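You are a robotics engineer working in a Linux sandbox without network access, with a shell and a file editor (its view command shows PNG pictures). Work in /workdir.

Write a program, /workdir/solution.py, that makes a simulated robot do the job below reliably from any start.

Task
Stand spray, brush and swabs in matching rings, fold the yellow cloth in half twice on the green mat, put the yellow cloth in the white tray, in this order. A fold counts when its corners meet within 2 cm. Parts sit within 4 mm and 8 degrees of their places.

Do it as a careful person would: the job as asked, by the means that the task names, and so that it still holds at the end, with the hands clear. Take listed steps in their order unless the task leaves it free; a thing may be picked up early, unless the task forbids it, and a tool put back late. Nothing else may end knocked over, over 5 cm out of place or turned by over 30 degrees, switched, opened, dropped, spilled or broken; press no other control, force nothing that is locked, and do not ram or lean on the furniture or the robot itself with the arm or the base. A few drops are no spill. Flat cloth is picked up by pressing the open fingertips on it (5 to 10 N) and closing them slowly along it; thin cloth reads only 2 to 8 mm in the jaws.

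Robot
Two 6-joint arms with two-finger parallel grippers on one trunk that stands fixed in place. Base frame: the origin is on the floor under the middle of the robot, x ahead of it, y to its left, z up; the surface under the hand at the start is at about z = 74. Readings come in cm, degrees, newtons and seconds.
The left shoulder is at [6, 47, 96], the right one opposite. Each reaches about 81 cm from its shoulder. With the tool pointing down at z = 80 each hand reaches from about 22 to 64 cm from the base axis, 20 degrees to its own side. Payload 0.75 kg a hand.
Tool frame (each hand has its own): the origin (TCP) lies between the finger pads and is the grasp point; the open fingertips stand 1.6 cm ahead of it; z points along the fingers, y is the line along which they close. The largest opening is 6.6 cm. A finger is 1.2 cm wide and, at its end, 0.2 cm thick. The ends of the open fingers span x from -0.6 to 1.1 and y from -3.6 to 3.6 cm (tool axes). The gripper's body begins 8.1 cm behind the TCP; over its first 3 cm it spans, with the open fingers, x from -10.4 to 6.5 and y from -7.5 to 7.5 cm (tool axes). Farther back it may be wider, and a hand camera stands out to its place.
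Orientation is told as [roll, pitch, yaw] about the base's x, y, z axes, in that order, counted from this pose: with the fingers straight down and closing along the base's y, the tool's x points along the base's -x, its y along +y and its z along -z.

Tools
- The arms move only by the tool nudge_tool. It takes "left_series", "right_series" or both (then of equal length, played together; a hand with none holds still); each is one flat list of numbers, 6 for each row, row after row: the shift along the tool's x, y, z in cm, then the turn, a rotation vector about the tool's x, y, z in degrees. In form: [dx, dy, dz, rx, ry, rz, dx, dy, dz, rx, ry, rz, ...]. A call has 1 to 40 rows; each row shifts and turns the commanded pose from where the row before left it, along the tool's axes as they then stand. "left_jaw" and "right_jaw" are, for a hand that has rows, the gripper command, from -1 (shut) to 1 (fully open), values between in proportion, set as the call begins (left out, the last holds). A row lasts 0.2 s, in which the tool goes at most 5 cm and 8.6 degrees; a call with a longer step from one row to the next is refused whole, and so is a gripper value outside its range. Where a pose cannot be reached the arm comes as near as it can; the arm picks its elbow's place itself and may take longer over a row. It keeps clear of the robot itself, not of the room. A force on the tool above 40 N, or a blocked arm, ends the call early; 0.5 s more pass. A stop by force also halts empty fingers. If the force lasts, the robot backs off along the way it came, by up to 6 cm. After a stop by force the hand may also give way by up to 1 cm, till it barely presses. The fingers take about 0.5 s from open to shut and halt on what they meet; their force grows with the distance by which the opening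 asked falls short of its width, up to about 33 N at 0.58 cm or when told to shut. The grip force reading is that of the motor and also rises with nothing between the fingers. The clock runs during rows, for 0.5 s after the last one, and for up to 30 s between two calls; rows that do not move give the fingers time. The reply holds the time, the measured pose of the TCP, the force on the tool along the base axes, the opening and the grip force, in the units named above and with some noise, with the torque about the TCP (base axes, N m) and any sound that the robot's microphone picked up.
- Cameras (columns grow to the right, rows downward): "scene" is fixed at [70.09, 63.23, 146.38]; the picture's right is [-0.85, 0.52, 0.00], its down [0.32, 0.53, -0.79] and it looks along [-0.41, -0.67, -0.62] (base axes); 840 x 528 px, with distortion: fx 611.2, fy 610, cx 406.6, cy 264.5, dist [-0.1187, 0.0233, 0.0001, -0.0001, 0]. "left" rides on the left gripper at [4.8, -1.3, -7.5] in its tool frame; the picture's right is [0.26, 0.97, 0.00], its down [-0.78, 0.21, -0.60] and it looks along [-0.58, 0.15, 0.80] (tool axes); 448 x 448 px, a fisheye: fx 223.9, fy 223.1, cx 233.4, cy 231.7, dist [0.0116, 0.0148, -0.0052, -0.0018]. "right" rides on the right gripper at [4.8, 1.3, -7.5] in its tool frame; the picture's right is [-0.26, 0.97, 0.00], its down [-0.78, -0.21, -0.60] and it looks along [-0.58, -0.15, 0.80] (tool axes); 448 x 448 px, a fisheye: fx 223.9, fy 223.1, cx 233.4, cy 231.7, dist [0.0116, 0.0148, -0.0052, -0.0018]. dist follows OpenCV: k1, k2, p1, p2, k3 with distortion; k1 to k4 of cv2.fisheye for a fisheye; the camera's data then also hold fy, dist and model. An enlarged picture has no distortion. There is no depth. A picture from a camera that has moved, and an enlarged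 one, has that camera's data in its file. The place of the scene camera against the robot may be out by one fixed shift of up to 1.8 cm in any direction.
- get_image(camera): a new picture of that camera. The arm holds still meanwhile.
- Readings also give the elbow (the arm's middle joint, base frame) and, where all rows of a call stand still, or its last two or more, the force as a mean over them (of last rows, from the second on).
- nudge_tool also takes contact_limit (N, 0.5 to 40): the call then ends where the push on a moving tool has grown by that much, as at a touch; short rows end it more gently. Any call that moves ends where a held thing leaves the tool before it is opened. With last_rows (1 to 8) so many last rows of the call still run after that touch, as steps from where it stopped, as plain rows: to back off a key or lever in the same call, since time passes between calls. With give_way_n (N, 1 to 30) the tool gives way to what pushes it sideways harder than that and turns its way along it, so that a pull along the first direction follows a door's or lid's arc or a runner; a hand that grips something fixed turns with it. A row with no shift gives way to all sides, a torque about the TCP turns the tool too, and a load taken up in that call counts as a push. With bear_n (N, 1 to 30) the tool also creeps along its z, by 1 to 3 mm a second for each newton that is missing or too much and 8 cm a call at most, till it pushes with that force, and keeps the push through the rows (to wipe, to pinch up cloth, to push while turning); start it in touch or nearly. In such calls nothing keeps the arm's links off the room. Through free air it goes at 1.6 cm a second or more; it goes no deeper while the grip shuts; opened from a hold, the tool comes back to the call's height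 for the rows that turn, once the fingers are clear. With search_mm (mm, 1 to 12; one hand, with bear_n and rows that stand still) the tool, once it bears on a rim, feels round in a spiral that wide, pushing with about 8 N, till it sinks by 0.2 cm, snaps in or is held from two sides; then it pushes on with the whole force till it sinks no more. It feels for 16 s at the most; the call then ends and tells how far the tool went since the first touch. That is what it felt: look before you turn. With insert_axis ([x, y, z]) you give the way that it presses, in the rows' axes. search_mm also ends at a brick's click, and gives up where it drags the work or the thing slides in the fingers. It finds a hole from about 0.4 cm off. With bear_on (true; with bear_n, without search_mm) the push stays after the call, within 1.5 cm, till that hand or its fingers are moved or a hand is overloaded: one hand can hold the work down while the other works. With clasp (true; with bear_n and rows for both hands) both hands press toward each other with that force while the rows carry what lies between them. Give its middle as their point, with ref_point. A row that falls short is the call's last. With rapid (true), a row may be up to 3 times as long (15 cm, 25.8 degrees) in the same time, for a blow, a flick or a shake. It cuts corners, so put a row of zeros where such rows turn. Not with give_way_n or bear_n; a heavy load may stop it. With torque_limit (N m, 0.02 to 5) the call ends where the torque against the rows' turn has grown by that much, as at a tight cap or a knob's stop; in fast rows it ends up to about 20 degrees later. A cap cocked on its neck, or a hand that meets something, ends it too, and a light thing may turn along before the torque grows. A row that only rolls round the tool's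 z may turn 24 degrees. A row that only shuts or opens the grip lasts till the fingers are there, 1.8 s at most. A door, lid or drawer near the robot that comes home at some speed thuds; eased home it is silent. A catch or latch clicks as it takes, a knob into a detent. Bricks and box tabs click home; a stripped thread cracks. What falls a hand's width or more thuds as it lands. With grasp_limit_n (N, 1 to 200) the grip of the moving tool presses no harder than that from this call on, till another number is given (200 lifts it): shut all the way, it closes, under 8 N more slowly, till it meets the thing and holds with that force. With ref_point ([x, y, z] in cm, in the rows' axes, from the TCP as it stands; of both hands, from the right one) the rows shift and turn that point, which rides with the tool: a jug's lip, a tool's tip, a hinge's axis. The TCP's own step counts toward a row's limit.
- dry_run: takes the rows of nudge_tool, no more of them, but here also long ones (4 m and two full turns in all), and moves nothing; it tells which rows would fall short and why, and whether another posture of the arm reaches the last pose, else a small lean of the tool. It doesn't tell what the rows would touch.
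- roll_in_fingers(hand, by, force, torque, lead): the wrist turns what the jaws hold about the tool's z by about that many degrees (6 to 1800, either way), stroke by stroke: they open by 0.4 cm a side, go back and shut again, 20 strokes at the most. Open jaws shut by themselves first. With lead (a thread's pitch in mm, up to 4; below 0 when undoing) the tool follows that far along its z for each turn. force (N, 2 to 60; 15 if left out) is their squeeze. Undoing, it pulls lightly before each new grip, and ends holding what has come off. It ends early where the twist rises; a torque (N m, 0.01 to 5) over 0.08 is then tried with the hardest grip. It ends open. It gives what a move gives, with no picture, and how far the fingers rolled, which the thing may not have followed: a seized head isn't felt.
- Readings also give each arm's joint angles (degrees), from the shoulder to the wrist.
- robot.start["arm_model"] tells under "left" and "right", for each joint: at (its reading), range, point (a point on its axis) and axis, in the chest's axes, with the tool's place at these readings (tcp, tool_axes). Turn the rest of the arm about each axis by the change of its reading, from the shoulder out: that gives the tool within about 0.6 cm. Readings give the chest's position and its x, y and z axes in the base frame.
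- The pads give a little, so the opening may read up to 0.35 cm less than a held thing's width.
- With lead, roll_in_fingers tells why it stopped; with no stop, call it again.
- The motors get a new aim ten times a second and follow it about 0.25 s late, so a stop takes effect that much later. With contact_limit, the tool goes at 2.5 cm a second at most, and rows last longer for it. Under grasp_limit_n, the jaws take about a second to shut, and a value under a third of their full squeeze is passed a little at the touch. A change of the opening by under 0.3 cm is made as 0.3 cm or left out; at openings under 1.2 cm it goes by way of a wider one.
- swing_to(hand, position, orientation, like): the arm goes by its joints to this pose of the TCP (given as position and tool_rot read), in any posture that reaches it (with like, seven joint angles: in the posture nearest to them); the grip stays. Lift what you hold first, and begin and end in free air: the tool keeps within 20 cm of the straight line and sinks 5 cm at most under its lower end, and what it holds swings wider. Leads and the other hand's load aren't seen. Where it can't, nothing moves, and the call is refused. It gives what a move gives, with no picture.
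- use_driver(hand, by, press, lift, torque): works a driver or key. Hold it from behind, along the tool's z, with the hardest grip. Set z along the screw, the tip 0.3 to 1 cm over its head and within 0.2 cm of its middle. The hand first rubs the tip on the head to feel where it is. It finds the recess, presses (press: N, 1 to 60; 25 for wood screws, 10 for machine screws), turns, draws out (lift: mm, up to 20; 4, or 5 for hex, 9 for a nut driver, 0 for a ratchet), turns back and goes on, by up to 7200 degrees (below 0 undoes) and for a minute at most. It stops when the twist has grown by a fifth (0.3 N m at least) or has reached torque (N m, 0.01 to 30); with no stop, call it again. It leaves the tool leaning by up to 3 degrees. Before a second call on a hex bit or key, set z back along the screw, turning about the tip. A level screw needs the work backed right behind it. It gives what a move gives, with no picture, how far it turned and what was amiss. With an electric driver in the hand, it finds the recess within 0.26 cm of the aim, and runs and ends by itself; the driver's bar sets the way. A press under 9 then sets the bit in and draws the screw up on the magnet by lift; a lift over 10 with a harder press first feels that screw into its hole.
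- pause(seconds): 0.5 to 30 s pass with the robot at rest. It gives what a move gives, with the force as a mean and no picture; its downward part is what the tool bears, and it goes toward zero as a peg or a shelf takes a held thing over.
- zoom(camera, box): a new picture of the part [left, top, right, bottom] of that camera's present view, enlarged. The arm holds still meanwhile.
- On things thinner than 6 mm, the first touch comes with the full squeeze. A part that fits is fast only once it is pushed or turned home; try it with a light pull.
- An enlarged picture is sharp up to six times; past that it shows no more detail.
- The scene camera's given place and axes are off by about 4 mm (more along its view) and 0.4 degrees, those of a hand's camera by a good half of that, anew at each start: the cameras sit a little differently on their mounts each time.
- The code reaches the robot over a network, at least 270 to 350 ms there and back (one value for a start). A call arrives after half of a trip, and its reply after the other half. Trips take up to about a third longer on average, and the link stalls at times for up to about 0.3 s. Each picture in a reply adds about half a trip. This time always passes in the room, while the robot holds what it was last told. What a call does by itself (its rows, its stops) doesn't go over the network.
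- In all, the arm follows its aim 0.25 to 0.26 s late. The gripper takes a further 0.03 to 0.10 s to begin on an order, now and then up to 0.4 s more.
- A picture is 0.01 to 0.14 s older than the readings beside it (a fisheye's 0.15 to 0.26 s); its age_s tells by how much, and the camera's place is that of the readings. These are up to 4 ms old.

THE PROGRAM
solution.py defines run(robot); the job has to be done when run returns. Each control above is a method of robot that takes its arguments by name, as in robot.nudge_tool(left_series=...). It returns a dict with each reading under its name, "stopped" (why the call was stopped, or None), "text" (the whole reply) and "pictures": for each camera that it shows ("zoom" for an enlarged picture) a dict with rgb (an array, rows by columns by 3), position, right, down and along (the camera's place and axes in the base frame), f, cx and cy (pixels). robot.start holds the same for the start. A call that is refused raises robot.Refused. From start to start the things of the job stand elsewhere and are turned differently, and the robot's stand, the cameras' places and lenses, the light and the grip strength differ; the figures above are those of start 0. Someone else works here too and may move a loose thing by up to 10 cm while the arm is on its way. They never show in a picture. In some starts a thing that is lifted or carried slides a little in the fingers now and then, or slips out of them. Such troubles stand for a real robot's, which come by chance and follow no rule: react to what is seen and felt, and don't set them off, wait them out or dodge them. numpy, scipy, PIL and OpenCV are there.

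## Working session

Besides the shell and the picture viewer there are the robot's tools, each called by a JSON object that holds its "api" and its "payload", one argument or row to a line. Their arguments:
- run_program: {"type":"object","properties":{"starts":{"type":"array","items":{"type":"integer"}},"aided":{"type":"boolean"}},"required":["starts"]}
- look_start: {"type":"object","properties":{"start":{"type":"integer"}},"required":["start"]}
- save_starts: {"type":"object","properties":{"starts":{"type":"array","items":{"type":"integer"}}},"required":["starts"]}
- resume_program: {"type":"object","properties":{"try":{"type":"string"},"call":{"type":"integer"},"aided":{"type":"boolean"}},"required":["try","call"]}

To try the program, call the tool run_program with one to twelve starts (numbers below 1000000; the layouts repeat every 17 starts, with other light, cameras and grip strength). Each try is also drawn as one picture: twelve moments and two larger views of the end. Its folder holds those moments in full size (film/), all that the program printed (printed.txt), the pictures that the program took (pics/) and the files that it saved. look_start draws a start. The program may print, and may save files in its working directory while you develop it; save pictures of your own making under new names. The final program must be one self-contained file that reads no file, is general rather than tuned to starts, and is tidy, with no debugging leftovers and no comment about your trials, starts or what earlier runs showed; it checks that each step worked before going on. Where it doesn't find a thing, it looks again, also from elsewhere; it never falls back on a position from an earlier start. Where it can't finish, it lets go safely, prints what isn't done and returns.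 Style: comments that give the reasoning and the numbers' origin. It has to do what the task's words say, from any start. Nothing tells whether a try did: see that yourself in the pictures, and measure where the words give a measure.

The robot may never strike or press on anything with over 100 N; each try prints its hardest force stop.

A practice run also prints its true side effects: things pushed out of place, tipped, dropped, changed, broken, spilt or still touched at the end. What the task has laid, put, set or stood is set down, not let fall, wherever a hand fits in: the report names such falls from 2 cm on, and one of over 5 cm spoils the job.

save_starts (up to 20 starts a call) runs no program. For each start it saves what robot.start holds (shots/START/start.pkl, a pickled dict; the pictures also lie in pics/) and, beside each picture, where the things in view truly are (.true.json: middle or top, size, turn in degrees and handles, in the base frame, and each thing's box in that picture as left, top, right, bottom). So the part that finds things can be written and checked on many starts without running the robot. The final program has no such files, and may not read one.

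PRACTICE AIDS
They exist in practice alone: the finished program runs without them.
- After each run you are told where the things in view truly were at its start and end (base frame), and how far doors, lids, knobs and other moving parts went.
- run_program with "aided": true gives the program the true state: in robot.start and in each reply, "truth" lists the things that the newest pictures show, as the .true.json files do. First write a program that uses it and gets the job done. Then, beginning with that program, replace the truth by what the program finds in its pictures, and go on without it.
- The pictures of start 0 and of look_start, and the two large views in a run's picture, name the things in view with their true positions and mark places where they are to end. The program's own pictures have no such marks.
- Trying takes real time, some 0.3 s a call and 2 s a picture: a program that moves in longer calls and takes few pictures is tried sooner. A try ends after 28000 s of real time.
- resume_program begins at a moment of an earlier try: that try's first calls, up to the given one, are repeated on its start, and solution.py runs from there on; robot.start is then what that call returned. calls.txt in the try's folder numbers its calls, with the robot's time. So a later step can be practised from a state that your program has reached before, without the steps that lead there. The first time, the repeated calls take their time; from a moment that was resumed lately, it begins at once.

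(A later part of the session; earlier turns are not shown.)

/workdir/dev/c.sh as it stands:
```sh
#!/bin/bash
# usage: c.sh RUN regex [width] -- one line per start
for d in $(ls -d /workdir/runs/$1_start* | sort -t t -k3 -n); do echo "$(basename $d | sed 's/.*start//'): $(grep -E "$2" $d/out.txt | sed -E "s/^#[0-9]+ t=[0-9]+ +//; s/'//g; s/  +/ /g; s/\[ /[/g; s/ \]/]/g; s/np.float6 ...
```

{"api": "run_program", "payload": {
  "starts": [12,30,48,66,84,86,104,122,140,158,176,194],
  "aided": true
}}

```text
start 12: the program ran to its end; ended at 96 s after 51 calls; force stops 0; side effects: none; picture: runs/036_start12/film.png
truly, at the start (base frame, cm): screen spray middle [67.5, -30.7, 79.6], turned 66.0 degrees; dust brush middle [62.3, -31.6, 78.2], turned 88.0 degrees; swab tube middle [62.9, -17.7, 78.0], turned 175.0 degrees; yellow cloth middle [49.0, 7.6, 74.3], its own corners [[30.0, 21.7, 74.3], [34.9, -10.2, 74.3], [66.9, -5.9, 74.3], [62.0, 26.0, 74.3]], 100% lying open; green mat top [47.3, 8.0, 74.2], turned 90.0 degrees; white tray top [39.1, -25.0, 74.4], turned 90.0 degrees; minus contact middle [35.6, -83.1, 75.5], turned -90.0 degrees; bridge contact middle [42.2, -83.1, 75.5], turned -90.0 degrees; contact rest middle [44.8, -85.5, 74.5], turned -90.0 degrees; lower battery shell middle [44.8, -64.0, 74.6], turned -90.0 degrees; white tray middle [41.8, -25.0, 75.7], turned -90.0 degrees
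truly, at the end (base frame, cm): screen spray middle [67.5, -30.7, 79.6], turned 66.0 degrees; dust brush middle [62.3, -31.6, 78.2], turned 88.0 degrees; swab tube middle [62.9, -17.7, 78.0], turned 175.0 degrees; yellow cloth middle [45.4, 5.6, 74.4], its own corners [[62.9, 12.2, 74.5], [30.5, 13.9, 74.4], [29.4, 13.7, 74.3], [61.7, 12.1, 74.3]], 52% lying open; green mat top [47.3, 8.0, 74.2], turned 90.0 degrees; white tray top [39.1, -25.0, 74.4], turned 90.0 degrees; port board middle [48.8, 58.8, 75.6], turned -90.0 degrees; phone battery middle [48.7, 65.4, 75.7], turned -90.0 degrees; loudspeaker middle [54.7, 58.8, 75.7], turned -90.0 degrees; module rest middle [53.3, 63.0, 74.7], turned -90.0 degrees; vibration motor middle [54.7, 62.8, 75.7], turned -90.0 degrees; link strip middle [59.3, 63.4, 75.6], turned -90.0 degrees

start 30: the program ran to its end; ended at 196 s after 107 calls; force stops 0; side effects: none; picture: runs/036_start30/film.png
truly, at the start (base frame, cm): screen spray middle [66.5, -18.5, 79.6], turned 165.0 degrees; dust brush middle [65.7, -30.4, 78.2], turned -76.0 degrees; swab tube middle [60.9, -41.2, 78.0], turned 7.0 degrees; yellow cloth middle [45.7, 5.7, 74.3], its own corners [[27.6, 21.0, 74.3], [30.5, -11.2, 74.3], [62.7, -9.0, 74.3], [59.8, 23.2, 74.3]], 100% lying open; green mat top [47.3, 8.0, 74.2], turned 90.0 degrees; white tray top [39.1, -25.0, 74.4], turned 90.0 degrees; white tray middle [41.8, -25.0, 75.7], turned -90.0 degrees; battery cell middle [34.8, -43.0, 75.5], turned -90.0 degrees; battery cell middle [38.8, -43.0, 75.5], turned 90.0 degrees; battery cell middle [42.8, -43.0, 75.5], turned 90.0 degrees; battery cell middle [46.8, -43.0, 75.5], turned -90.0 degrees; cell rest middle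 [44.8, -43.0, 74.5], turned -90.0 degrees; battery cell middle [50.8, -43.0, 75.5], turned -90.0 degrees; battery cell middle [54.8, -43.0, 75.5], turned 90.0 degrees
truly, at the end (base frame, cm): screen spray middle [66.5, -18.5, 79.6], turned 165.0 degrees; dust brush middle [65.7, -30.4, 78.2], turned -76.0 degrees; swab tube middle [60.9, -41.2, 78.0], turned 7.0 degrees; yellow cloth middle [53.6, 6.2, 74.7], its own corners [[62.7, 13.0, 74.5], [60.8, 14.8, 74.5], [59.2, 14.9, 75.5], [61.7, 12.4, 74.3]], 28% lying open; green mat top [47.3, 8.0, 74.2], turned 90.0 degrees; white tray top [39.1, -25.0, 74.4], turned 90.0 degrees; white tray middle [41.8, -25.0, 75.7], turned -90.0 degrees; battery cell middle [34.8, -43.0, 75.5], turned -90.0 degrees; battery cell middle [38.8, -43.0, 75.5], turned 90.0 degrees; battery cell middle [42.8, -43.0, 75.5], turned 90.0 degrees; battery cell middle [46.8, -43.0, 75.5], turned -90.0 degrees; cell rest middle [44.8, -43.0, 74.5], turned -90.0 degrees; battery cell middle [50.8, -43.0, 75.5], turned -90.0 degrees; battery cell middle [54.8, -43.0, 75.5], turned 90.0 degrees

start 48: the program ran to its end; ended at 198 s after 107 calls; force stops 0; side effects: none; picture: runs/036_start48/film.png
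truly, at the start (base frame, cm): screen spray middle [63.2, -22.2, 79.6], turned 116.0 degrees; dust brush middle [67.5, -30.3, 78.2], turned -115.0 degrees; swab tube middle [58.8, -28.6, 78.0], turned 77.0 degrees; yellow cloth middle [46.5, 6.3, 74.3], its own corners [[28.2, 21.4, 74.3], [31.5, -10.8, 74.3], [63.7, -8.2, 74.3], [60.4, 24.0, 74.3]], 100% lying open; green mat top [47.3, 8.0, 74.2], turned 90.0 degrees; white tray top [39.1, -25.0, 74.4], turned 90.0 degrees; white tray middle [41.8, -25.0, 75.7], turned -90.0 degrees; battery cell middle [38.8, -43.0, 75.5], turned 90.0 degrees; battery cell middle [42.8, -43.0, 75.5], turned 90.0 degrees; battery cell middle [34.8, -43.0, 75.5], turned -90.0 degrees; battery cell middle [46.8, -43.0, 75.5], turned -90.0 degrees; cell rest middle [44.8, -43.0, 74.5], turned -90.0 degrees; battery cell middle [50.8, -43.0, 75.5], turned -90.0 degrees; battery cell middle [54.8, -43.0, 75.5], turned 90.0 degrees; lower battery shell middle [44.8, -64.0, 74.6], turned -90.0 degrees; upper battery shell middle [56.3, -64.0, 74.7], turned -90.0 degrees
truly, at the end (base frame, cm): screen spray middle [63.2, -22.2, 79.6], turned 116.0 degrees; dust brush middle [67.5, -30.3, 78.2], turned -115.0 degrees; swab tube middle [58.8, -28.6, 78.0], turned 77.0 degrees; yellow cloth middle [52.2, 7.0, 74.8], its own corners [[60.1, 15.4, 74.3], [57.2, 16.3, 74.5], [55.9, 16.1, 75.3], [61.7, 12.6, 74.4]], 28% lying open; green mat top [47.3, 8.0, 74.2], turned 90.0 degrees; white tray top [39.1, -25.0, 74.4], turned 90.0 degrees; white tray middle [41.8, -25.0, 75.7], turned -90.0 degrees; battery cell middle [34.8, -43.0, 75.5], turned -90.0 degrees; battery cell middle [38.8, -43.0, 75.5], turned 90.0 degrees; battery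 cell middle [42.8, -43.0, 75.5], turned 90.0 degrees; battery cell middle [46.8, -43.0, 75.5], turned -90.0 degrees; cell rest middle [44.8, -43.0, 74.5], turned -90.0 degrees; battery cell middle [50.8, -43.0, 75.5], turned -90.0 degrees; battery cell middle [54.8, -43.0, 75.5], turned 90.0 degrees

start 66: the program ran to its end; ended at 214 s after 112 calls; force stops 0; side effects: polish cloth is still touched; picture: runs/036_start66/film.png
truly, at the start (base frame, cm): screen spray middle [65.6, -42.1, 79.6], turned 99.0 degrees; dust brush middle [62.4, -29.7, 78.2], turned -149.0 degrees; swab tube middle [59.4, -42.3, 78.0], turned 51.0 degrees; yellow cloth middle [46.4, 0.3, 74.3], its own corners [[29.2, 16.6, 74.3], [30.3, -15.7, 74.3], [62.6, -15.3, 74.3], [61.5, 17.0, 74.3]], 100% lying open; green mat top [47.3, -2.0, 74.2], turned 90.0 degrees; white tray top [39.1, -35.0, 74.4], turned 90.0 degrees; battery cell middle [34.8, -53.0, 75.5], turned -90.0 degrees; battery cell middle [38.8, -53.0, 75.5], turned 90.0 degrees; white tray middle [41.8, -35.0, 75.7], turned -90.0 degrees; battery cell middle [42.8, -53.0, 75.5], turned 90.0 degrees; battery cell middle [46.8, -53.0, 75.5], turned -90.0 degrees; cell rest middle [44.8, -53.0, 74.5], turned -90.0 degrees; battery cell middle [50.8, -53.0, 75.5], turned -90.0 degrees; battery cell middle [54.8, -53.0, 75.5], turned 90.0 degrees
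truly, at the end (base frame, cm): screen spray middle [65.6, -42.1, 79.6], turned 99.0 degrees; dust brush middle [62.4, -29.7, 78.2], turned -149.0 degrees; swab tube middle [59.4, -42.3, 78.0], turned 51.0 degrees; yellow cloth middle [41.8, -16.8, 78.4], its own corners [[43.3, -1.0, 74.5], [39.6, -24.6, 74.6], [41.1, -25.0, 84.1], [41.8, -2.7, 74.3]], 31% lying open; green mat top [47.3, -2.0, 74.2], turned 90.0 degrees; white tray top [39.1, -35.0, 74.4], turned 90.0 degrees; white tray middle [41.8, -35.0, 75.7], turned -90.0 degrees; battery cell middle [38.8, -53.0, 75.5], turned 90.0 degrees; battery cell middle [34.8, -53.0, 75.5], turned -90.0 degrees; battery cell middle [42.8, -53.0, 75.5], turned 90.0 degrees; battery cell middle [46.8, -53.0, 75.5], turned -90.0 degrees; cell rest middle [44.8, -53.0, 74.5], turned -90.0 degrees; battery cell middle [50.8, -53.0, 75.5], turned -90.0 degrees; battery cell middle [54.8, -53.0, 75.5], turned 90.0 degrees

start 84: the program ran to its end; ended at 197 s after 107 calls; force stops 0; side effects: none; picture: runs/036_start84/film.png
truly, at the start (base frame, cm): screen spray middle [60.3, -24.6, 79.6], turned 162.0 degrees; dust brush middle [66.1, -20.1, 78.2], turned 82.0 degrees; swab tube middle [71.7, -24.4, 78.0], turned -24.0 degrees; yellow cloth middle [45.5, 6.0, 74.3], its own corners [[27.3, 21.2, 74.3], [30.4, -11.0, 74.3], [62.6, -8.5, 74.3], [59.5, 23.6, 74.3]], 100% lying open; green mat top [47.3, 8.0, 74.2], turned 90.0 degrees; white tray top [39.1, -25.0, 74.4], turned 90.0 degrees; white tray middle [41.8, -25.0, 75.7], turned -90.0 degrees; battery cell middle [34.8, -43.0, 75.5], turned -90.0 degrees; battery cell middle [38.8, -43.0, 75.5], turned 90.0 degrees; battery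 cell middle [42.8, -43.0, 75.5], turned 90.0 degrees; battery cell middle [46.8, -43.0, 75.5], turned -90.0 degrees; cell rest middle [44.8, -43.0, 74.5], turned -90.0 degrees; battery cell middle [50.8, -43.0, 75.5], turned -90.0 degrees; battery cell middle [54.8, -43.0, 75.5], turned 90.0 degrees
truly, at the end (base frame, cm): screen spray middle [60.3, -24.6, 79.6], turned 162.0 degrees; dust brush middle [66.1, -20.1, 78.2], turned 82.0 degrees; swab tube middle [71.7, -24.4, 78.0], turned -24.0 degrees; yellow cloth middle [52.9, 6.4, 74.7], its own corners [[62.1, 13.5, 74.5], [59.8, 14.8, 75.4], [58.7, 14.2, 75.6], [61.6, 12.3, 74.3]], 28% lying open; green mat top [47.3, 8.0, 74.2], turned 90.0 degrees; white tray top [39.1, -25.0, 74.4], turned 90.0 degrees; white tray middle [41.8, -25.0, 75.7], turned -90.0 degrees; battery cell middle [34.8, -43.0, 75.5], turned -90.0 degrees; battery cell middle [38.8, -43.0, 75.5], turned 90.0 degrees; battery cell middle [42.8, -43.0, 75.5], turned 90.0 degrees; battery cell middle [46.8, -43.0, 75.5], turned -90.0 degrees; cell rest middle [44.8, -43.0, 74.5], turned -90.0 degrees; battery cell middle [50.8, -43.0, 75.5], turned -90.0 degrees; battery cell middle [54.8, -43.0, 75.5], turned 90.0 degrees

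start 86: the program ran to its end; ended at 195 s after 107 calls; force stops 0; side effects: none; picture: runs/036_start86/film.png
truly, at the start (base frame, cm): screen spray middle [67.2, -24.4, 79.6], turned -13.0 degrees; dust brush middle [61.3, -25.4, 78.2], turned -84.0 degrees; swab tube middle [62.6, -31.8, 78.0], turned 173.0 degrees; yellow cloth middle [46.0, 10.0, 74.3], its own corners [[29.6, 26.9, 74.3], [29.3, -5.4, 74.3], [61.6, -6.2, 74.3], [61.8, 26.1, 74.3]], 100% lying open; green mat top [47.3, 8.0, 74.2], turned 90.0 degrees; white tray top [39.1, -25.0, 74.4], turned 90.0 degrees; battery cell middle [38.8, -43.0, 75.5], turned 90.0 degrees; battery cell middle [34.8, -43.0, 75.5], turned -90.0 degrees; battery cell middle [42.8, -43.0, 75.5], turned 90.0 degrees; battery cell middle [46.8, -43.0, 75.5], turned -90.0 degrees; white tray middle [41.8, -25.0, 75.7], turned -90.0 degrees; cell rest middle [44.8, -43.0, 74.5], turned -90.0 degrees; battery cell middle [50.8, -43.0, 75.5], turned -90.0 degrees; battery cell middle [54.8, -43.0, 75.5], turned 90.0 degrees
truly, at the end (base frame, cm): screen spray middle [67.2, -24.4, 79.6], turned -13.0 degrees; dust brush middle [61.3, -25.4, 78.2], turned -84.0 degrees; swab tube middle [62.6, -31.8, 78.0], turned 173.0 degrees; yellow cloth middle [54.2, 6.1, 74.7], its own corners [[62.8, 13.1, 74.4], [63.1, 13.3, 75.1], [61.7, 13.8, 75.5], [61.6, 12.6, 74.3]], 28% lying open; green mat top [47.3, 8.0, 74.2], turned 90.0 degrees; white tray top [39.1, -25.0, 74.4], turned 90.0 degrees; white tray middle [41.8, -25.0, 75.7], turned -90.0 degrees; battery cell middle [34.8, -43.0, 75.5], turned -90.0 degrees; battery cell middle [38.8, -43.0, 75.5], turned 90.0 degrees; battery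 cell middle [42.8, -43.0, 75.5], turned 90.0 degrees; battery cell middle [46.8, -43.0, 75.5], turned -90.0 degrees; cell rest middle [44.8, -43.0, 74.5], turned -90.0 degrees; battery cell middle [50.8, -43.0, 75.5], turned -90.0 degrees; battery cell middle [54.8, -43.0, 75.5], turned 90.0 degrees

start 104: the program ran to its end; ended at 255 s after 132 calls; force stops 0; side effects: none; picture: runs/036_start104/film.png
truly, at the start (base frame, cm): screen spray middle [71.4, -23.9, 79.6], turned 0.0 degrees; dust brush middle [58.7, -35.9, 78.2], turned -178.0 degrees; swab tube middle [58.8, -26.3, 78.0], turned -145.0 degrees; yellow cloth middle [50.5, -1.5, 74.3], its own corners [[31.9, 13.1, 74.3], [35.9, -18.9, 74.3], [68.0, -15.5, 74.3], [64.0, 16.5, 74.3]], 100% lying open; green mat top [47.3, -2.0, 74.2], turned 90.0 degrees; white tray top [39.1, -35.0, 74.4], turned 90.0 degrees; white tray middle [41.8, -35.0, 75.7], turned -90.0 degrees; battery cell middle [34.8, -53.0, 75.5], turned -90.0 degrees; battery cell middle [38.8, -53.0, 75.5], turned 90.0 degrees; battery cell middle [42.8, -53.0, 75.5], turned 90.0 degrees; battery cell middle [46.8, -53.0, 75.5], turned -90.0 degrees; cell rest middle [44.8, -53.0, 74.5], turned -90.0 degrees; battery cell middle [50.8, -53.0, 75.5], turned -90.0 degrees; battery cell middle [54.8, -53.0, 75.5], turned 90.0 degrees
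truly, at the end (base frame, cm): screen spray middle [71.4, -23.9, 79.6], turned 0.0 degrees; dust brush middle [58.7, -35.9, 78.2], turned -178.0 degrees; swab tube middle [58.8, -26.3, 78.0], turned -145.0 degrees; yellow cloth middle [53.2, 4.9, 75.1], its own corners [[62.3, 12.8, 74.6], [51.8, 12.5, 75.7], [55.0, 10.1, 75.3], [61.1, 9.9, 74.3]], 24% lying open; green mat top [47.3, -2.0, 74.2], turned 90.0 degrees; white tray top [39.1, -35.0, 74.4], turned 90.0 degrees; white tray middle [41.8, -35.0, 75.7], turned -90.0 degrees; battery cell middle [34.8, -53.0, 75.5], turned -90.0 degrees; battery cell middle [38.8, -53.0, 75.5], turned 90.0 degrees; battery cell middle [42.8, -53.0, 75.5], turned 90.0 degrees; battery cell middle [46.8, -53.0, 75.5], turned -90.0 degrees; cell rest middle [44.8, -53.0, 74.5], turned -90.0 degrees; battery cell middle [50.8, -53.0, 75.5], turned -90.0 degrees

start 122: the program ran to its end; ended at 191 s after 103 calls; force stops 0; side effects: none; picture: runs/036_start122/film.png
truly, at the start (base frame, cm): screen spray middle [63.0, -22.0, 79.6], turned 85.0 degrees; dust brush middle [58.3, -20.8, 78.2], turned 3.0 degrees; swab tube middle [67.3, -28.1, 78.0], turned 127.0 degrees; yellow cloth middle [45.0, 7.6, 74.3], its own corners [[26.8, 22.7, 74.3], [30.0, -9.4, 74.3], [62.2, -6.9, 74.3], [58.9, 25.3, 74.3]], 100% lying open; green mat top [47.3, 8.0, 74.2], turned 90.0 degrees; white tray top [39.1, -25.0, 74.4], turned 90.0 degrees; battery cell middle [42.8, -43.0, 75.5], turned 90.0 degrees; battery cell middle [46.8, -43.0, 75.5], turned -90.0 degrees; battery cell middle [38.8, -43.0, 75.5], turned 90.0 degrees; battery cell middle [50.8, -43.0, 75.5], turned -90.0 degrees; cell rest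 middle [44.8, -43.0, 74.5], turned -90.0 degrees; battery cell middle [34.8, -43.0, 75.5], turned -90.0 degrees; battery cell middle [54.8, -43.0, 75.5], turned 90.0 degrees; white tray middle [41.8, -25.0, 75.7], turned -90.0 degrees; lower battery shell middle [44.8, -64.0, 74.6], turned -90.0 degrees; upper battery shell middle [56.3, -64.0, 74.7], turned -90.0 degrees
truly, at the end (base frame, cm): screen spray middle [63.0, -22.0, 79.6], turned 85.0 degrees; dust brush middle [58.3, -20.8, 78.2], turned 3.0 degrees; swab tube middle [67.3, -28.1, 78.0], turned 127.0 degrees; yellow cloth middle [53.1, 6.4, 74.6], its own corners [[62.1, 14.0, 74.4], [59.4, 15.0, 74.3], [58.5, 14.7, 75.2], [61.8, 12.1, 74.3]], 28% lying open; green mat top [47.3, 8.0, 74.2], turned 90.0 degrees; white tray top [39.1, -25.0, 74.4], turned 90.0 degrees; white tray middle [41.8, -25.0, 75.7], turned -90.0 degrees; battery cell middle [34.8, -43.0, 75.5], turned -90.0 degrees; battery cell middle [38.8, -43.0, 75.5], turned 90.0 degrees; battery cell middle [42.8, -43.0, 75.5], turned 90.0 degrees; battery cell middle [46.8, -43.0, 75.5], turned -90.0 degrees; cell rest middle [44.8, -43.0, 74.5], turned -90.0 degrees; battery cell middle [50.8, -43.0, 75.5], turned -90.0 degrees; battery cell middle [54.8, -43.0, 75.5], turned 90.0 degrees

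start 140: the program ran to its end; ended at 196 s after 107 calls; force stops 0; side effects: none; picture: runs/036_start140/film.png
truly, at the start (base frame, cm): screen spray middle [63.7, -40.5, 79.6], turned -136.0 degrees; dust brush middle [59.7, -25.6, 78.2], turned -145.0 degrees; swab tube middle [68.8, -22.5, 78.0], turned -136.0 degrees; yellow cloth middle [47.5, 6.2, 74.3], its own corners [[29.7, 21.9, 74.3], [32.0, -10.4, 74.3], [64.2, -8.8, 74.3], [62.0, 23.4, 74.3]], 100% lying open; green mat top [47.3, 3.0, 74.2], turned 90.0 degrees; white tray top [39.1, -30.0, 74.4], turned 90.0 degrees; battery cell middle [38.8, -48.0, 75.5], turned 90.0 degrees; white tray middle [41.8, -30.0, 75.7], turned -90.0 degrees; battery cell middle [42.8, -48.0, 75.5], turned 90.0 degrees; battery cell middle [34.8, -48.0, 75.5], turned -90.0 degrees; battery cell middle [46.8, -48.0, 75.5], turned -90.0 degrees; cell rest middle [44.8, -48.0, 74.5], turned -90.0 degrees; battery cell middle [50.8, -48.0, 75.5], turned -90.0 degrees; battery cell middle [54.8, -48.0, 75.5], turned 90.0 degrees; lower battery shell middle [44.8, -69.0, 74.6], turned -90.0 degrees; upper battery shell middle [56.3, -69.0, 74.7], turned -90.0 degrees
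truly, at the end (base frame, cm): screen spray middle [63.7, -40.5, 79.6], turned -136.0 degrees; dust brush middle [59.7, -25.6, 78.2], turned -145.0 degrees; swab tube middle [68.8, -22.5, 78.0], turned -136.0 degrees; yellow cloth middle [53.7, 7.3, 74.8], its own corners [[60.9, 15.5, 74.3], [60.6, 15.8, 75.8], [57.4, 15.8, 74.5], [61.9, 12.9, 74.3]], 27% lying open; green mat top [47.3, 3.0, 74.2], turned 90.0 degrees; white tray top [39.1, -30.0, 74.4], turned 90.0 degrees; white tray middle [41.8, -30.0, 75.7], turned -90.0 degrees; battery cell middle [34.8, -48.0, 75.5], turned -90.0 degrees; battery cell middle [38.8, -48.0, 75.5], turned 90.0 degrees; battery cell middle [42.8, -48.0, 75.5], turned 90.0 degrees; battery cell middle [46.8, -48.0, 75.5], turned -90.0 degrees; cell rest middle [44.8, -48.0, 74.5], turned -90.0 degrees; battery cell middle [50.8, -48.0, 75.5], turned -90.0 degrees; battery cell middle [54.8, -48.0, 75.5], turned 90.0 degrees

start 158: the program ran to its end; ended at 196 s after 108 calls; force stops 0; side effects: none; picture: runs/036_start158/film.png
truly, at the start (base frame, cm): screen spray middle [72.9, -24.1, 79.6], turned 88.0 degrees; dust brush middle [60.4, -28.3, 78.2], turned -36.0 degrees; swab tube middle [61.7, -41.7, 78.0], turned 133.0 degrees; yellow cloth middle [48.7, -3.0, 74.3], its own corners [[29.2, 10.5, 74.3], [35.2, -21.3, 74.3], [67.0, -16.0, 74.3], [61.1, 15.8, 74.3]], 100% lying open; green mat top [47.3, -2.0, 74.2], turned 90.0 degrees; white tray top [39.1, -35.0, 74.4], turned 90.0 degrees; battery cell middle [38.8, -53.0, 75.5], turned 90.0 degrees; battery cell middle [42.8, -53.0, 75.5], turned 90.0 degrees; battery cell middle [34.8, -53.0, 75.5], turned -90.0 degrees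; battery cell middle [46.8, -53.0, 75.5], turned -90.0 degrees; white tray middle [41.8, -35.0, 75.7], turned -90.0 degrees; cell rest middle [44.8, -53.0, 74.5], turned -90.0 degrees; battery cell middle [50.8, -53.0, 75.5], turned -90.0 degrees; battery cell middle [54.8, -53.0, 75.5], turned 90.0 degrees; lower battery shell middle [44.8, -74.0, 74.6], turned -90.0 degrees; upper battery shell middle [56.3, -74.0, 74.7], turned -90.0 degrees
truly, at the end (base frame, cm): screen spray middle [72.9, -24.1, 79.6], turned 88.0 degrees; dust brush middle [60.4, -28.3, 78.2], turned -36.0 degrees; swab tube middle [61.7, -41.7, 78.0], turned 133.0 degrees; yellow cloth middle [53.4, 6.2, 74.7], its own corners [[61.3, 14.1, 74.4], [60.8, 14.5, 75.3], [59.4, 14.7, 75.5], [62.2, 11.9, 74.3]], 27% lying open; green mat top [47.3, -2.0, 74.2], turned 90.0 degrees; white tray top [39.1, -35.0, 74.4], turned 90.0 degrees; white tray middle [41.8, -35.0, 75.7], turned -90.0 degrees; battery cell middle [34.8, -53.0, 75.5], turned -90.0 degrees; battery cell middle [38.8, -53.0, 75.5], turned 90.0 degrees; battery cell middle [42.8, -53.0, 75.5], turned 90.0 degrees; battery cell middle [46.8, -53.0, 75.5], turned -90.0 degrees; cell rest middle [44.8, -53.0, 74.5], turned -90.0 degrees; battery cell middle [50.8, -53.0, 75.5], turned -90.0 degrees; battery cell middle [54.8, -53.0, 75.5], turned 90.0 degrees

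start 176: the program ran to its end; ended at 231 s after 124 calls; force stops 0; side effects: none; picture: runs/036_start176/film.png
truly, at the start (base frame, cm): screen spray middle [61.7, -24.2, 79.6], turned 8.0 degrees; dust brush middle [62.6, -29.8, 78.2], turned 40.0 degrees; swab tube middle [70.8, -25.1, 78.0], turned -26.0 degrees; yellow cloth middle [49.1, 4.6, 74.3], its own corners [[30.7, 19.5, 74.3], [34.2, -12.6, 74.3], [66.4, -9.7, 74.3], [62.9, 22.4, 74.3]], 100% lying open; green mat top [47.3, 8.0, 74.2], turned 90.0 degrees; white tray top [39.1, -25.0, 74.4], turned 90.0 degrees; battery cell middle [38.8, -43.0, 75.5], turned 90.0 degrees; battery cell middle [42.8, -43.0, 75.5], turned 90.0 degrees; battery cell middle [34.8, -43.0, 75.5], turned -90.0 degrees; white tray middle [41.8, -25.0, 75.7], turned -90.0 degrees; battery cell middle [46.8, -43.0, 75.5], turned -90.0 degrees; cell rest middle [44.8, -43.0, 74.5], turned -90.0 degrees; battery cell middle [50.8, -43.0, 75.5], turned -90.0 degrees; battery cell middle [54.8, -43.0, 75.5], turned 90.0 degrees; lower battery shell middle [44.8, -64.0, 74.6], turned -90.0 degrees; upper battery shell middle [56.3, -64.0, 74.7], turned -90.0 degrees
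truly, at the end (base frame, cm): screen spray middle [61.7, -24.2, 79.6], turned 8.0 degrees; dust brush middle [62.6, -29.8, 78.2], turned 40.0 degrees; swab tube middle [70.8, -25.1, 78.0], turned -26.0 degrees; yellow cloth middle [53.1, 6.5, 74.7], its own corners [[62.7, 13.1, 74.4], [59.4, 16.1, 74.3], [60.4, 13.4, 75.3], [60.8, 12.3, 74.3]], 28% lying open; green mat top [47.3, 8.0, 74.2], turned 90.0 degrees; white tray top [39.1, -25.0, 74.4], turned 90.0 degrees; white tray middle [41.8, -25.0, 75.7], turned -90.0 degrees; battery cell middle [34.8, -43.0, 75.5], turned -90.0 degrees; battery cell middle [38.8, -43.0, 75.5], turned 90.0 degrees; battery cell middle [42.8, -43.0, 75.5], turned 90.0 degrees; battery cell middle [46.8, -43.0, 75.5], turned -90.0 degrees; cell rest middle [44.8, -43.0, 74.5], turned -90.0 degrees; battery cell middle [50.8, -43.0, 75.5], turned -90.0 degrees; battery cell middle [54.8, -43.0, 75.5], turned 90.0 degrees

start 194: the program ran to its end; ended at 199 s after 103 calls; force stops 0; side effects: none; picture: runs/036_start194/film.png
truly, at the start (base frame, cm): screen spray middle [67.1, -28.9, 79.6], turned -89.0 degrees; dust brush middle [61.1, -39.8, 78.2], turned 88.0 degrees; swab tube middle [60.5, -25.8, 78.0], turned -92.0 degrees; yellow cloth middle [49.2, 7.8, 74.3], its own corners [[32.6, 24.6, 74.3], [32.7, -7.7, 74.3], [65.0, -8.3, 74.3], [64.9, 24.0, 74.3]], 100% lying open; green mat top [47.3, 8.0, 74.2], turned 90.0 degrees; white tray top [39.1, -25.0, 74.4], turned 90.0 degrees; battery cell middle [38.8, -43.0, 75.5], turned 90.0 degrees; battery cell middle [34.8, -43.0, 75.5], turned -90.0 degrees; white tray middle [41.8, -25.0, 75.7], turned -90.0 degrees; battery cell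 middle [42.8, -43.0, 75.5], turned 90.0 degrees; battery cell middle [46.8, -43.0, 75.5], turned -90.0 degrees; cell rest middle [44.8, -43.0, 74.5], turned -90.0 degrees; battery cell middle [50.8, -43.0, 75.5], turned -90.0 degrees; battery cell middle [54.8, -43.0, 75.5], turned 90.0 degrees
truly, at the end (base frame, cm): screen spray middle [67.1, -28.9, 79.6], turned -89.0 degrees; dust brush middle [61.1, -39.8, 78.2], turned 88.0 degrees; swab tube middle [60.5, -25.8, 78.0], turned -92.0 degrees; yellow cloth middle [54.2, 7.1, 74.7], its own corners [[61.1, 15.7, 74.3], [62.2, 15.8, 74.8], [59.8, 16.5, 75.4], [61.8, 12.6, 74.3]], 29% lying open; green mat top [47.3, 8.0, 74.2], turned 90.0 degrees; white tray top [39.1, -25.0, 74.4], turned 90.0 degrees; white tray middle [41.8, -25.0, 75.7], turned -90.0 degrees; battery cell middle [34.8, -43.0, 75.5], turned -90.0 degrees; battery cell middle [38.8, -43.0, 75.5], turned 90.0 degrees; battery cell middle [42.8, -43.0, 75.5], turned 90.0 degrees; battery cell middle [46.8, -43.0, 75.5], turned -90.0 degrees; cell rest middle [44.8, -43.0, 74.5], turned -90.0 degrees; battery cell middle [50.8, -43.0, 75.5], turned -90.0 degrees; battery cell middle [54.8, -43.0, 75.5], turned 90.0 degrees
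```

```bash
cd /workdir; dev/c.sh 036 'ASYM|EMPTY|LAID1|DRAG1|drag ' 110 "s/c0 \[[^]]*\] //; s/ top .*//; s/ span.*//; s/NIP . [0-9-]+ [.0-9]+ ASYM//; s/ seen .*//; s/ [-.0-9]+\] 1-2/]/; s/DRAG1 0-3//"; dev/c.sh 036 ' V |PINCHED left|moved \[|FOLD2|WIPED|IRONED|iron at|Trouble' 130 "s/ top .*//; s/PINCHED L -[0-9]+//; s/ max.*//; s/(moved.*\]) tip \[[^]]*\](.*) c1.*/\1\2/"
```

```text
12:  .29| .00|LAID1 0-3 [1.2 .1] [1.1 .2 .1]| if not all(t.holds for t in ts): raise Trouble(EMPTY)|<run_path>.Trouble: EMPTY|
30:  .00| -.31|LAID1 0-3 [1.2 .1] [1.2 .3 .1]|
48:  .04| .07|LAID1 0-3 [1.2 .5] [1.2 .3 .1]|
66:  .34| .09|LAID1 0-3 [.9 1.2] [.9 .1 .1]|drag 0 -.9| [1.7 .4] [1.7 .9 0]|
84:  -.17| -.04|LAID1 0-3 [1.3 .1] [1.4 .4 .2]|
86:  .32| -.27|LAID1 0-3 [1.2 .5] [1.2 .2 .1]|
104: EMPTYNIP L| -1.46| -.06|LAID1 0-3 [-.8 4.1] [-1 0 0]|drag 0 -3.8| [.3 2.6] [0 1 .1]|drag 0 -2.3| [2 1.7] [.6 1.3 0]|
122:  -.17| -.30|LAID1 0-3 [1.2 .8] [1.1 .3 .1]|
140:  -.44| -.28|LAID1 0-3 [.8 .5] [.7 .1 .1]|
158:  -.16| .08|LAID1 0-3 [1.2 .2] [1.2 .3 .1]|
176:  -.35| -1.26|LAID1 0-3 [2.4 .1] [2.5 2.8 0]|drag 1 -2.6| [2.2 .4] [2.6 2.2 0]|drag 1 -2.0| [2.2 .4] [2.4 1.6 0]|
194:  -.31| -.31|LAID1 0-3 [1.2 1] [1.1 .5 .1]|
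12: V 5.8 7 -3 2| if not all(t.holds for t in ts): raise Trouble(EMPTY)|<run_path>.Trouble: EMPTY|
30: V 5.2 9 -3 2| .26 d 5.3 c1 [.6 -3 2.7] c2 [1.2 -2 -0]|moved [.1 .1 0] .26 .36|FOLD2 x [1.3 .1 -2.3] y [.2 1.1 .7] z [.2 .5 2]|WIPED x [1 -1 -3.1] y [.6 2.3 2.5] z [.2 .2 1.1]|iron at [-1 1 -.2] 12|IRONED x [1 -1 -2.6] y [.6 2.4 2.4] z [.2 .2 1.2]|
48: V 5.8 11 -3 7| .28 d 6.2 c1 [1 -2.7 3.6] c2 [1 -3 -0]|moved [0 0 0] .25 .3|FOLD2 x [1.2 .4 -2.4] y [.6 .5 .1] z [.2 .7 1.9]|WIPED x [-1.7 -4.8 -6.4] y [2.7 3.5 3.2] z [-.1 .2 1.1]|iron at [-.9 .9 .2] 0|IRONED x [-1.7 -4.7 -5.9] y [2.7 3.5 3.2] z [-.1 .1 .9]|
66: V 2.9 9 -3 7| .19 d 3.2 c1 [1.2 -4 .2] c2 [2.3 -2.4 -.4]|moved [.2 .1 0] .18 .23|FOLD2 x [1.9 3.8 -1.2] y [.6 -13.7 -17.2] z [.1 .4 5.8]|WIPED x [1.8 -5.2 -13.7] y [1.2 -24.8 -26] z [.1 -.1 8.3]|iron at [7.2 .4 6.4] 0|IRONED x [1.4 -.7 .7] y [1.8 -22 -23.4] z [.2 .3 10.2]|
84: V 5.8 7 -7 2| .26 d 6.1 c1 [1.7 -3.2 1.8] c2 [2.7 -2.1 .1]|moved [0 0 0] .26 .28|FOLD2 x [1.4 -1 -2.4] y [.2 .9 -0] z [.1 1.7 2]|WIPED x [0 -2.8 -3.8] y [1.5 2.6 2] z [.2 1.6 1.5]|iron at [-.8 1.2 -.4] 12|IRONED x [.4 -1.9 -3] y [1.2 2.4 1.7] z [.2 1.1 1.3]|
86: V 5.2 9 -7 2| .29 d 5.5 c1 [1.5 -2.4 4.5] c2 [.8 -2.4 .1]|moved [-.4 .2 0] .29 .35|FOLD2 x [.8 1.5 -2.1] y [.7 .5 -.1] z [.2 .7 3.1]|WIPED x [.8 .9 -1] y [.8 1.1 1.4] z [.2 .8 1.6]|iron at [-1 1.2 -.1] 22|IRONED x [1.2 1.5 .1] y [.5 .8 1.2] z [.1 .8 1.2]|
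104: V 5.8 11 -7 7| .33 d 6.1 c1 [.6 -2.8 0] c2 [.3 -1.4 .1]|moved [-.7 1.4 0] .33 .33|FOLD2 x [.9 -8.1 -6.2] y [2.9 .2 -1.7] z [.3 1.9 3.1]|WIPED x [.8 -11.3 -7.4] y [3 .8 -.6] z [.3 1.5 2.3]|iron at [-.8 1.5 -.1] 10|IRONED x [.8 -9.6 -6.1] y [3 1.3 -.6] z [.3 1.4 1]|
122: V 2.9 9 -7 7| .22 d 3.0 c1 [1.4 -2.6 1] c2 [1.8 -3 -.2]|moved [.1 0 0] .22 .18|FOLD2 x [1.3 1.5 .3] y [.9 -.1 -.1] z [.2 .2 1.1]|WIPED x [.2 -2.7 -4.3] y [1.9 2.6 2.7] z [.1 .3 1]|iron at [-.6 1.5 -.4] 6|IRONED x [.2 -2.5 -3.4] y [1.9 2.8 2.4] z [.1 0 .9]|
140: V 5.8 7 -3 2| .36 d 5.9 c1 [1 -3.2 1.2] c2 [.9 -2.9 -0]|moved [-.5 .6 0] .36 .29|FOLD2 x [.3 .4 -4.9] y [1.1 .6 0] z [.2 1.6 .6]|WIPED x [-1.3 -1.7 -4.8] y [2.9 3 2.7] z [0 1.5 .3]|iron at [-.7 .9 .1] 2|IRONED x [-1.1 -1.4 -4.6] y [2.6 2.9 2.7] z [0 1.5 .2]|
158: V 5.2 9 -3 2| .32 d 5.4 c1 [1.4 -3.2 1] c2 [.9 -2.7 -.2]|moved [-.5 .5 0] .32 .28|FOLD2 x [.7 -.2 -2.1] y [.8 1.1 .7] z [.2 1.6 1.8]|WIPED x [-1.1 -1.7 -3.5] y [2 2.6 2.5] z [.1 .9 1.5]|iron at [-.8 1 -.3] 14|IRONED x [-1.1 -1.6 -3] y [2.1 2.5 2.6] z [.1 1 1.2]|
176: V 5.8 11 -3 7| .29 d 6.0 c1 [1.7 -4.8 4.4] c2 [.8 -2.5 .5]|moved [.1 0 0] .29 .32|FOLD2 x [2.3 -.4 -4.8] y [.4 2.7 0] z [.1 .1 1.3]|WIPED x [1.9 -1.5 -1.1] y [.8 3.8 1.3] z [.1 0 .9]|iron at [-.8 1 -.2] 16|IRONED x [1.9 -1.5 -.4] y [.8 3.8 1.1] z [.1 0 1]|
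194: V 2.9 9 -3 7| .27 d 3.3 c1 [.5 -3.6 2.8] c2 [.9 -3.1 .1]|moved [-.5 .4 0] .27 .21|FOLD2 x [.7 1.4 -.3] y [1.5 1.6 1.2] z [0 .6 2.1]|WIPED x [-.7 .1 -3.2] y [3.1 3.2 3.8] z [0 .5 1.8]|iron at [-1.2 1.4 -.7] 8|IRONED x [-.7 .4 -2] y [3.1 3.2 3.9] z [0 .5 1.1]|
```

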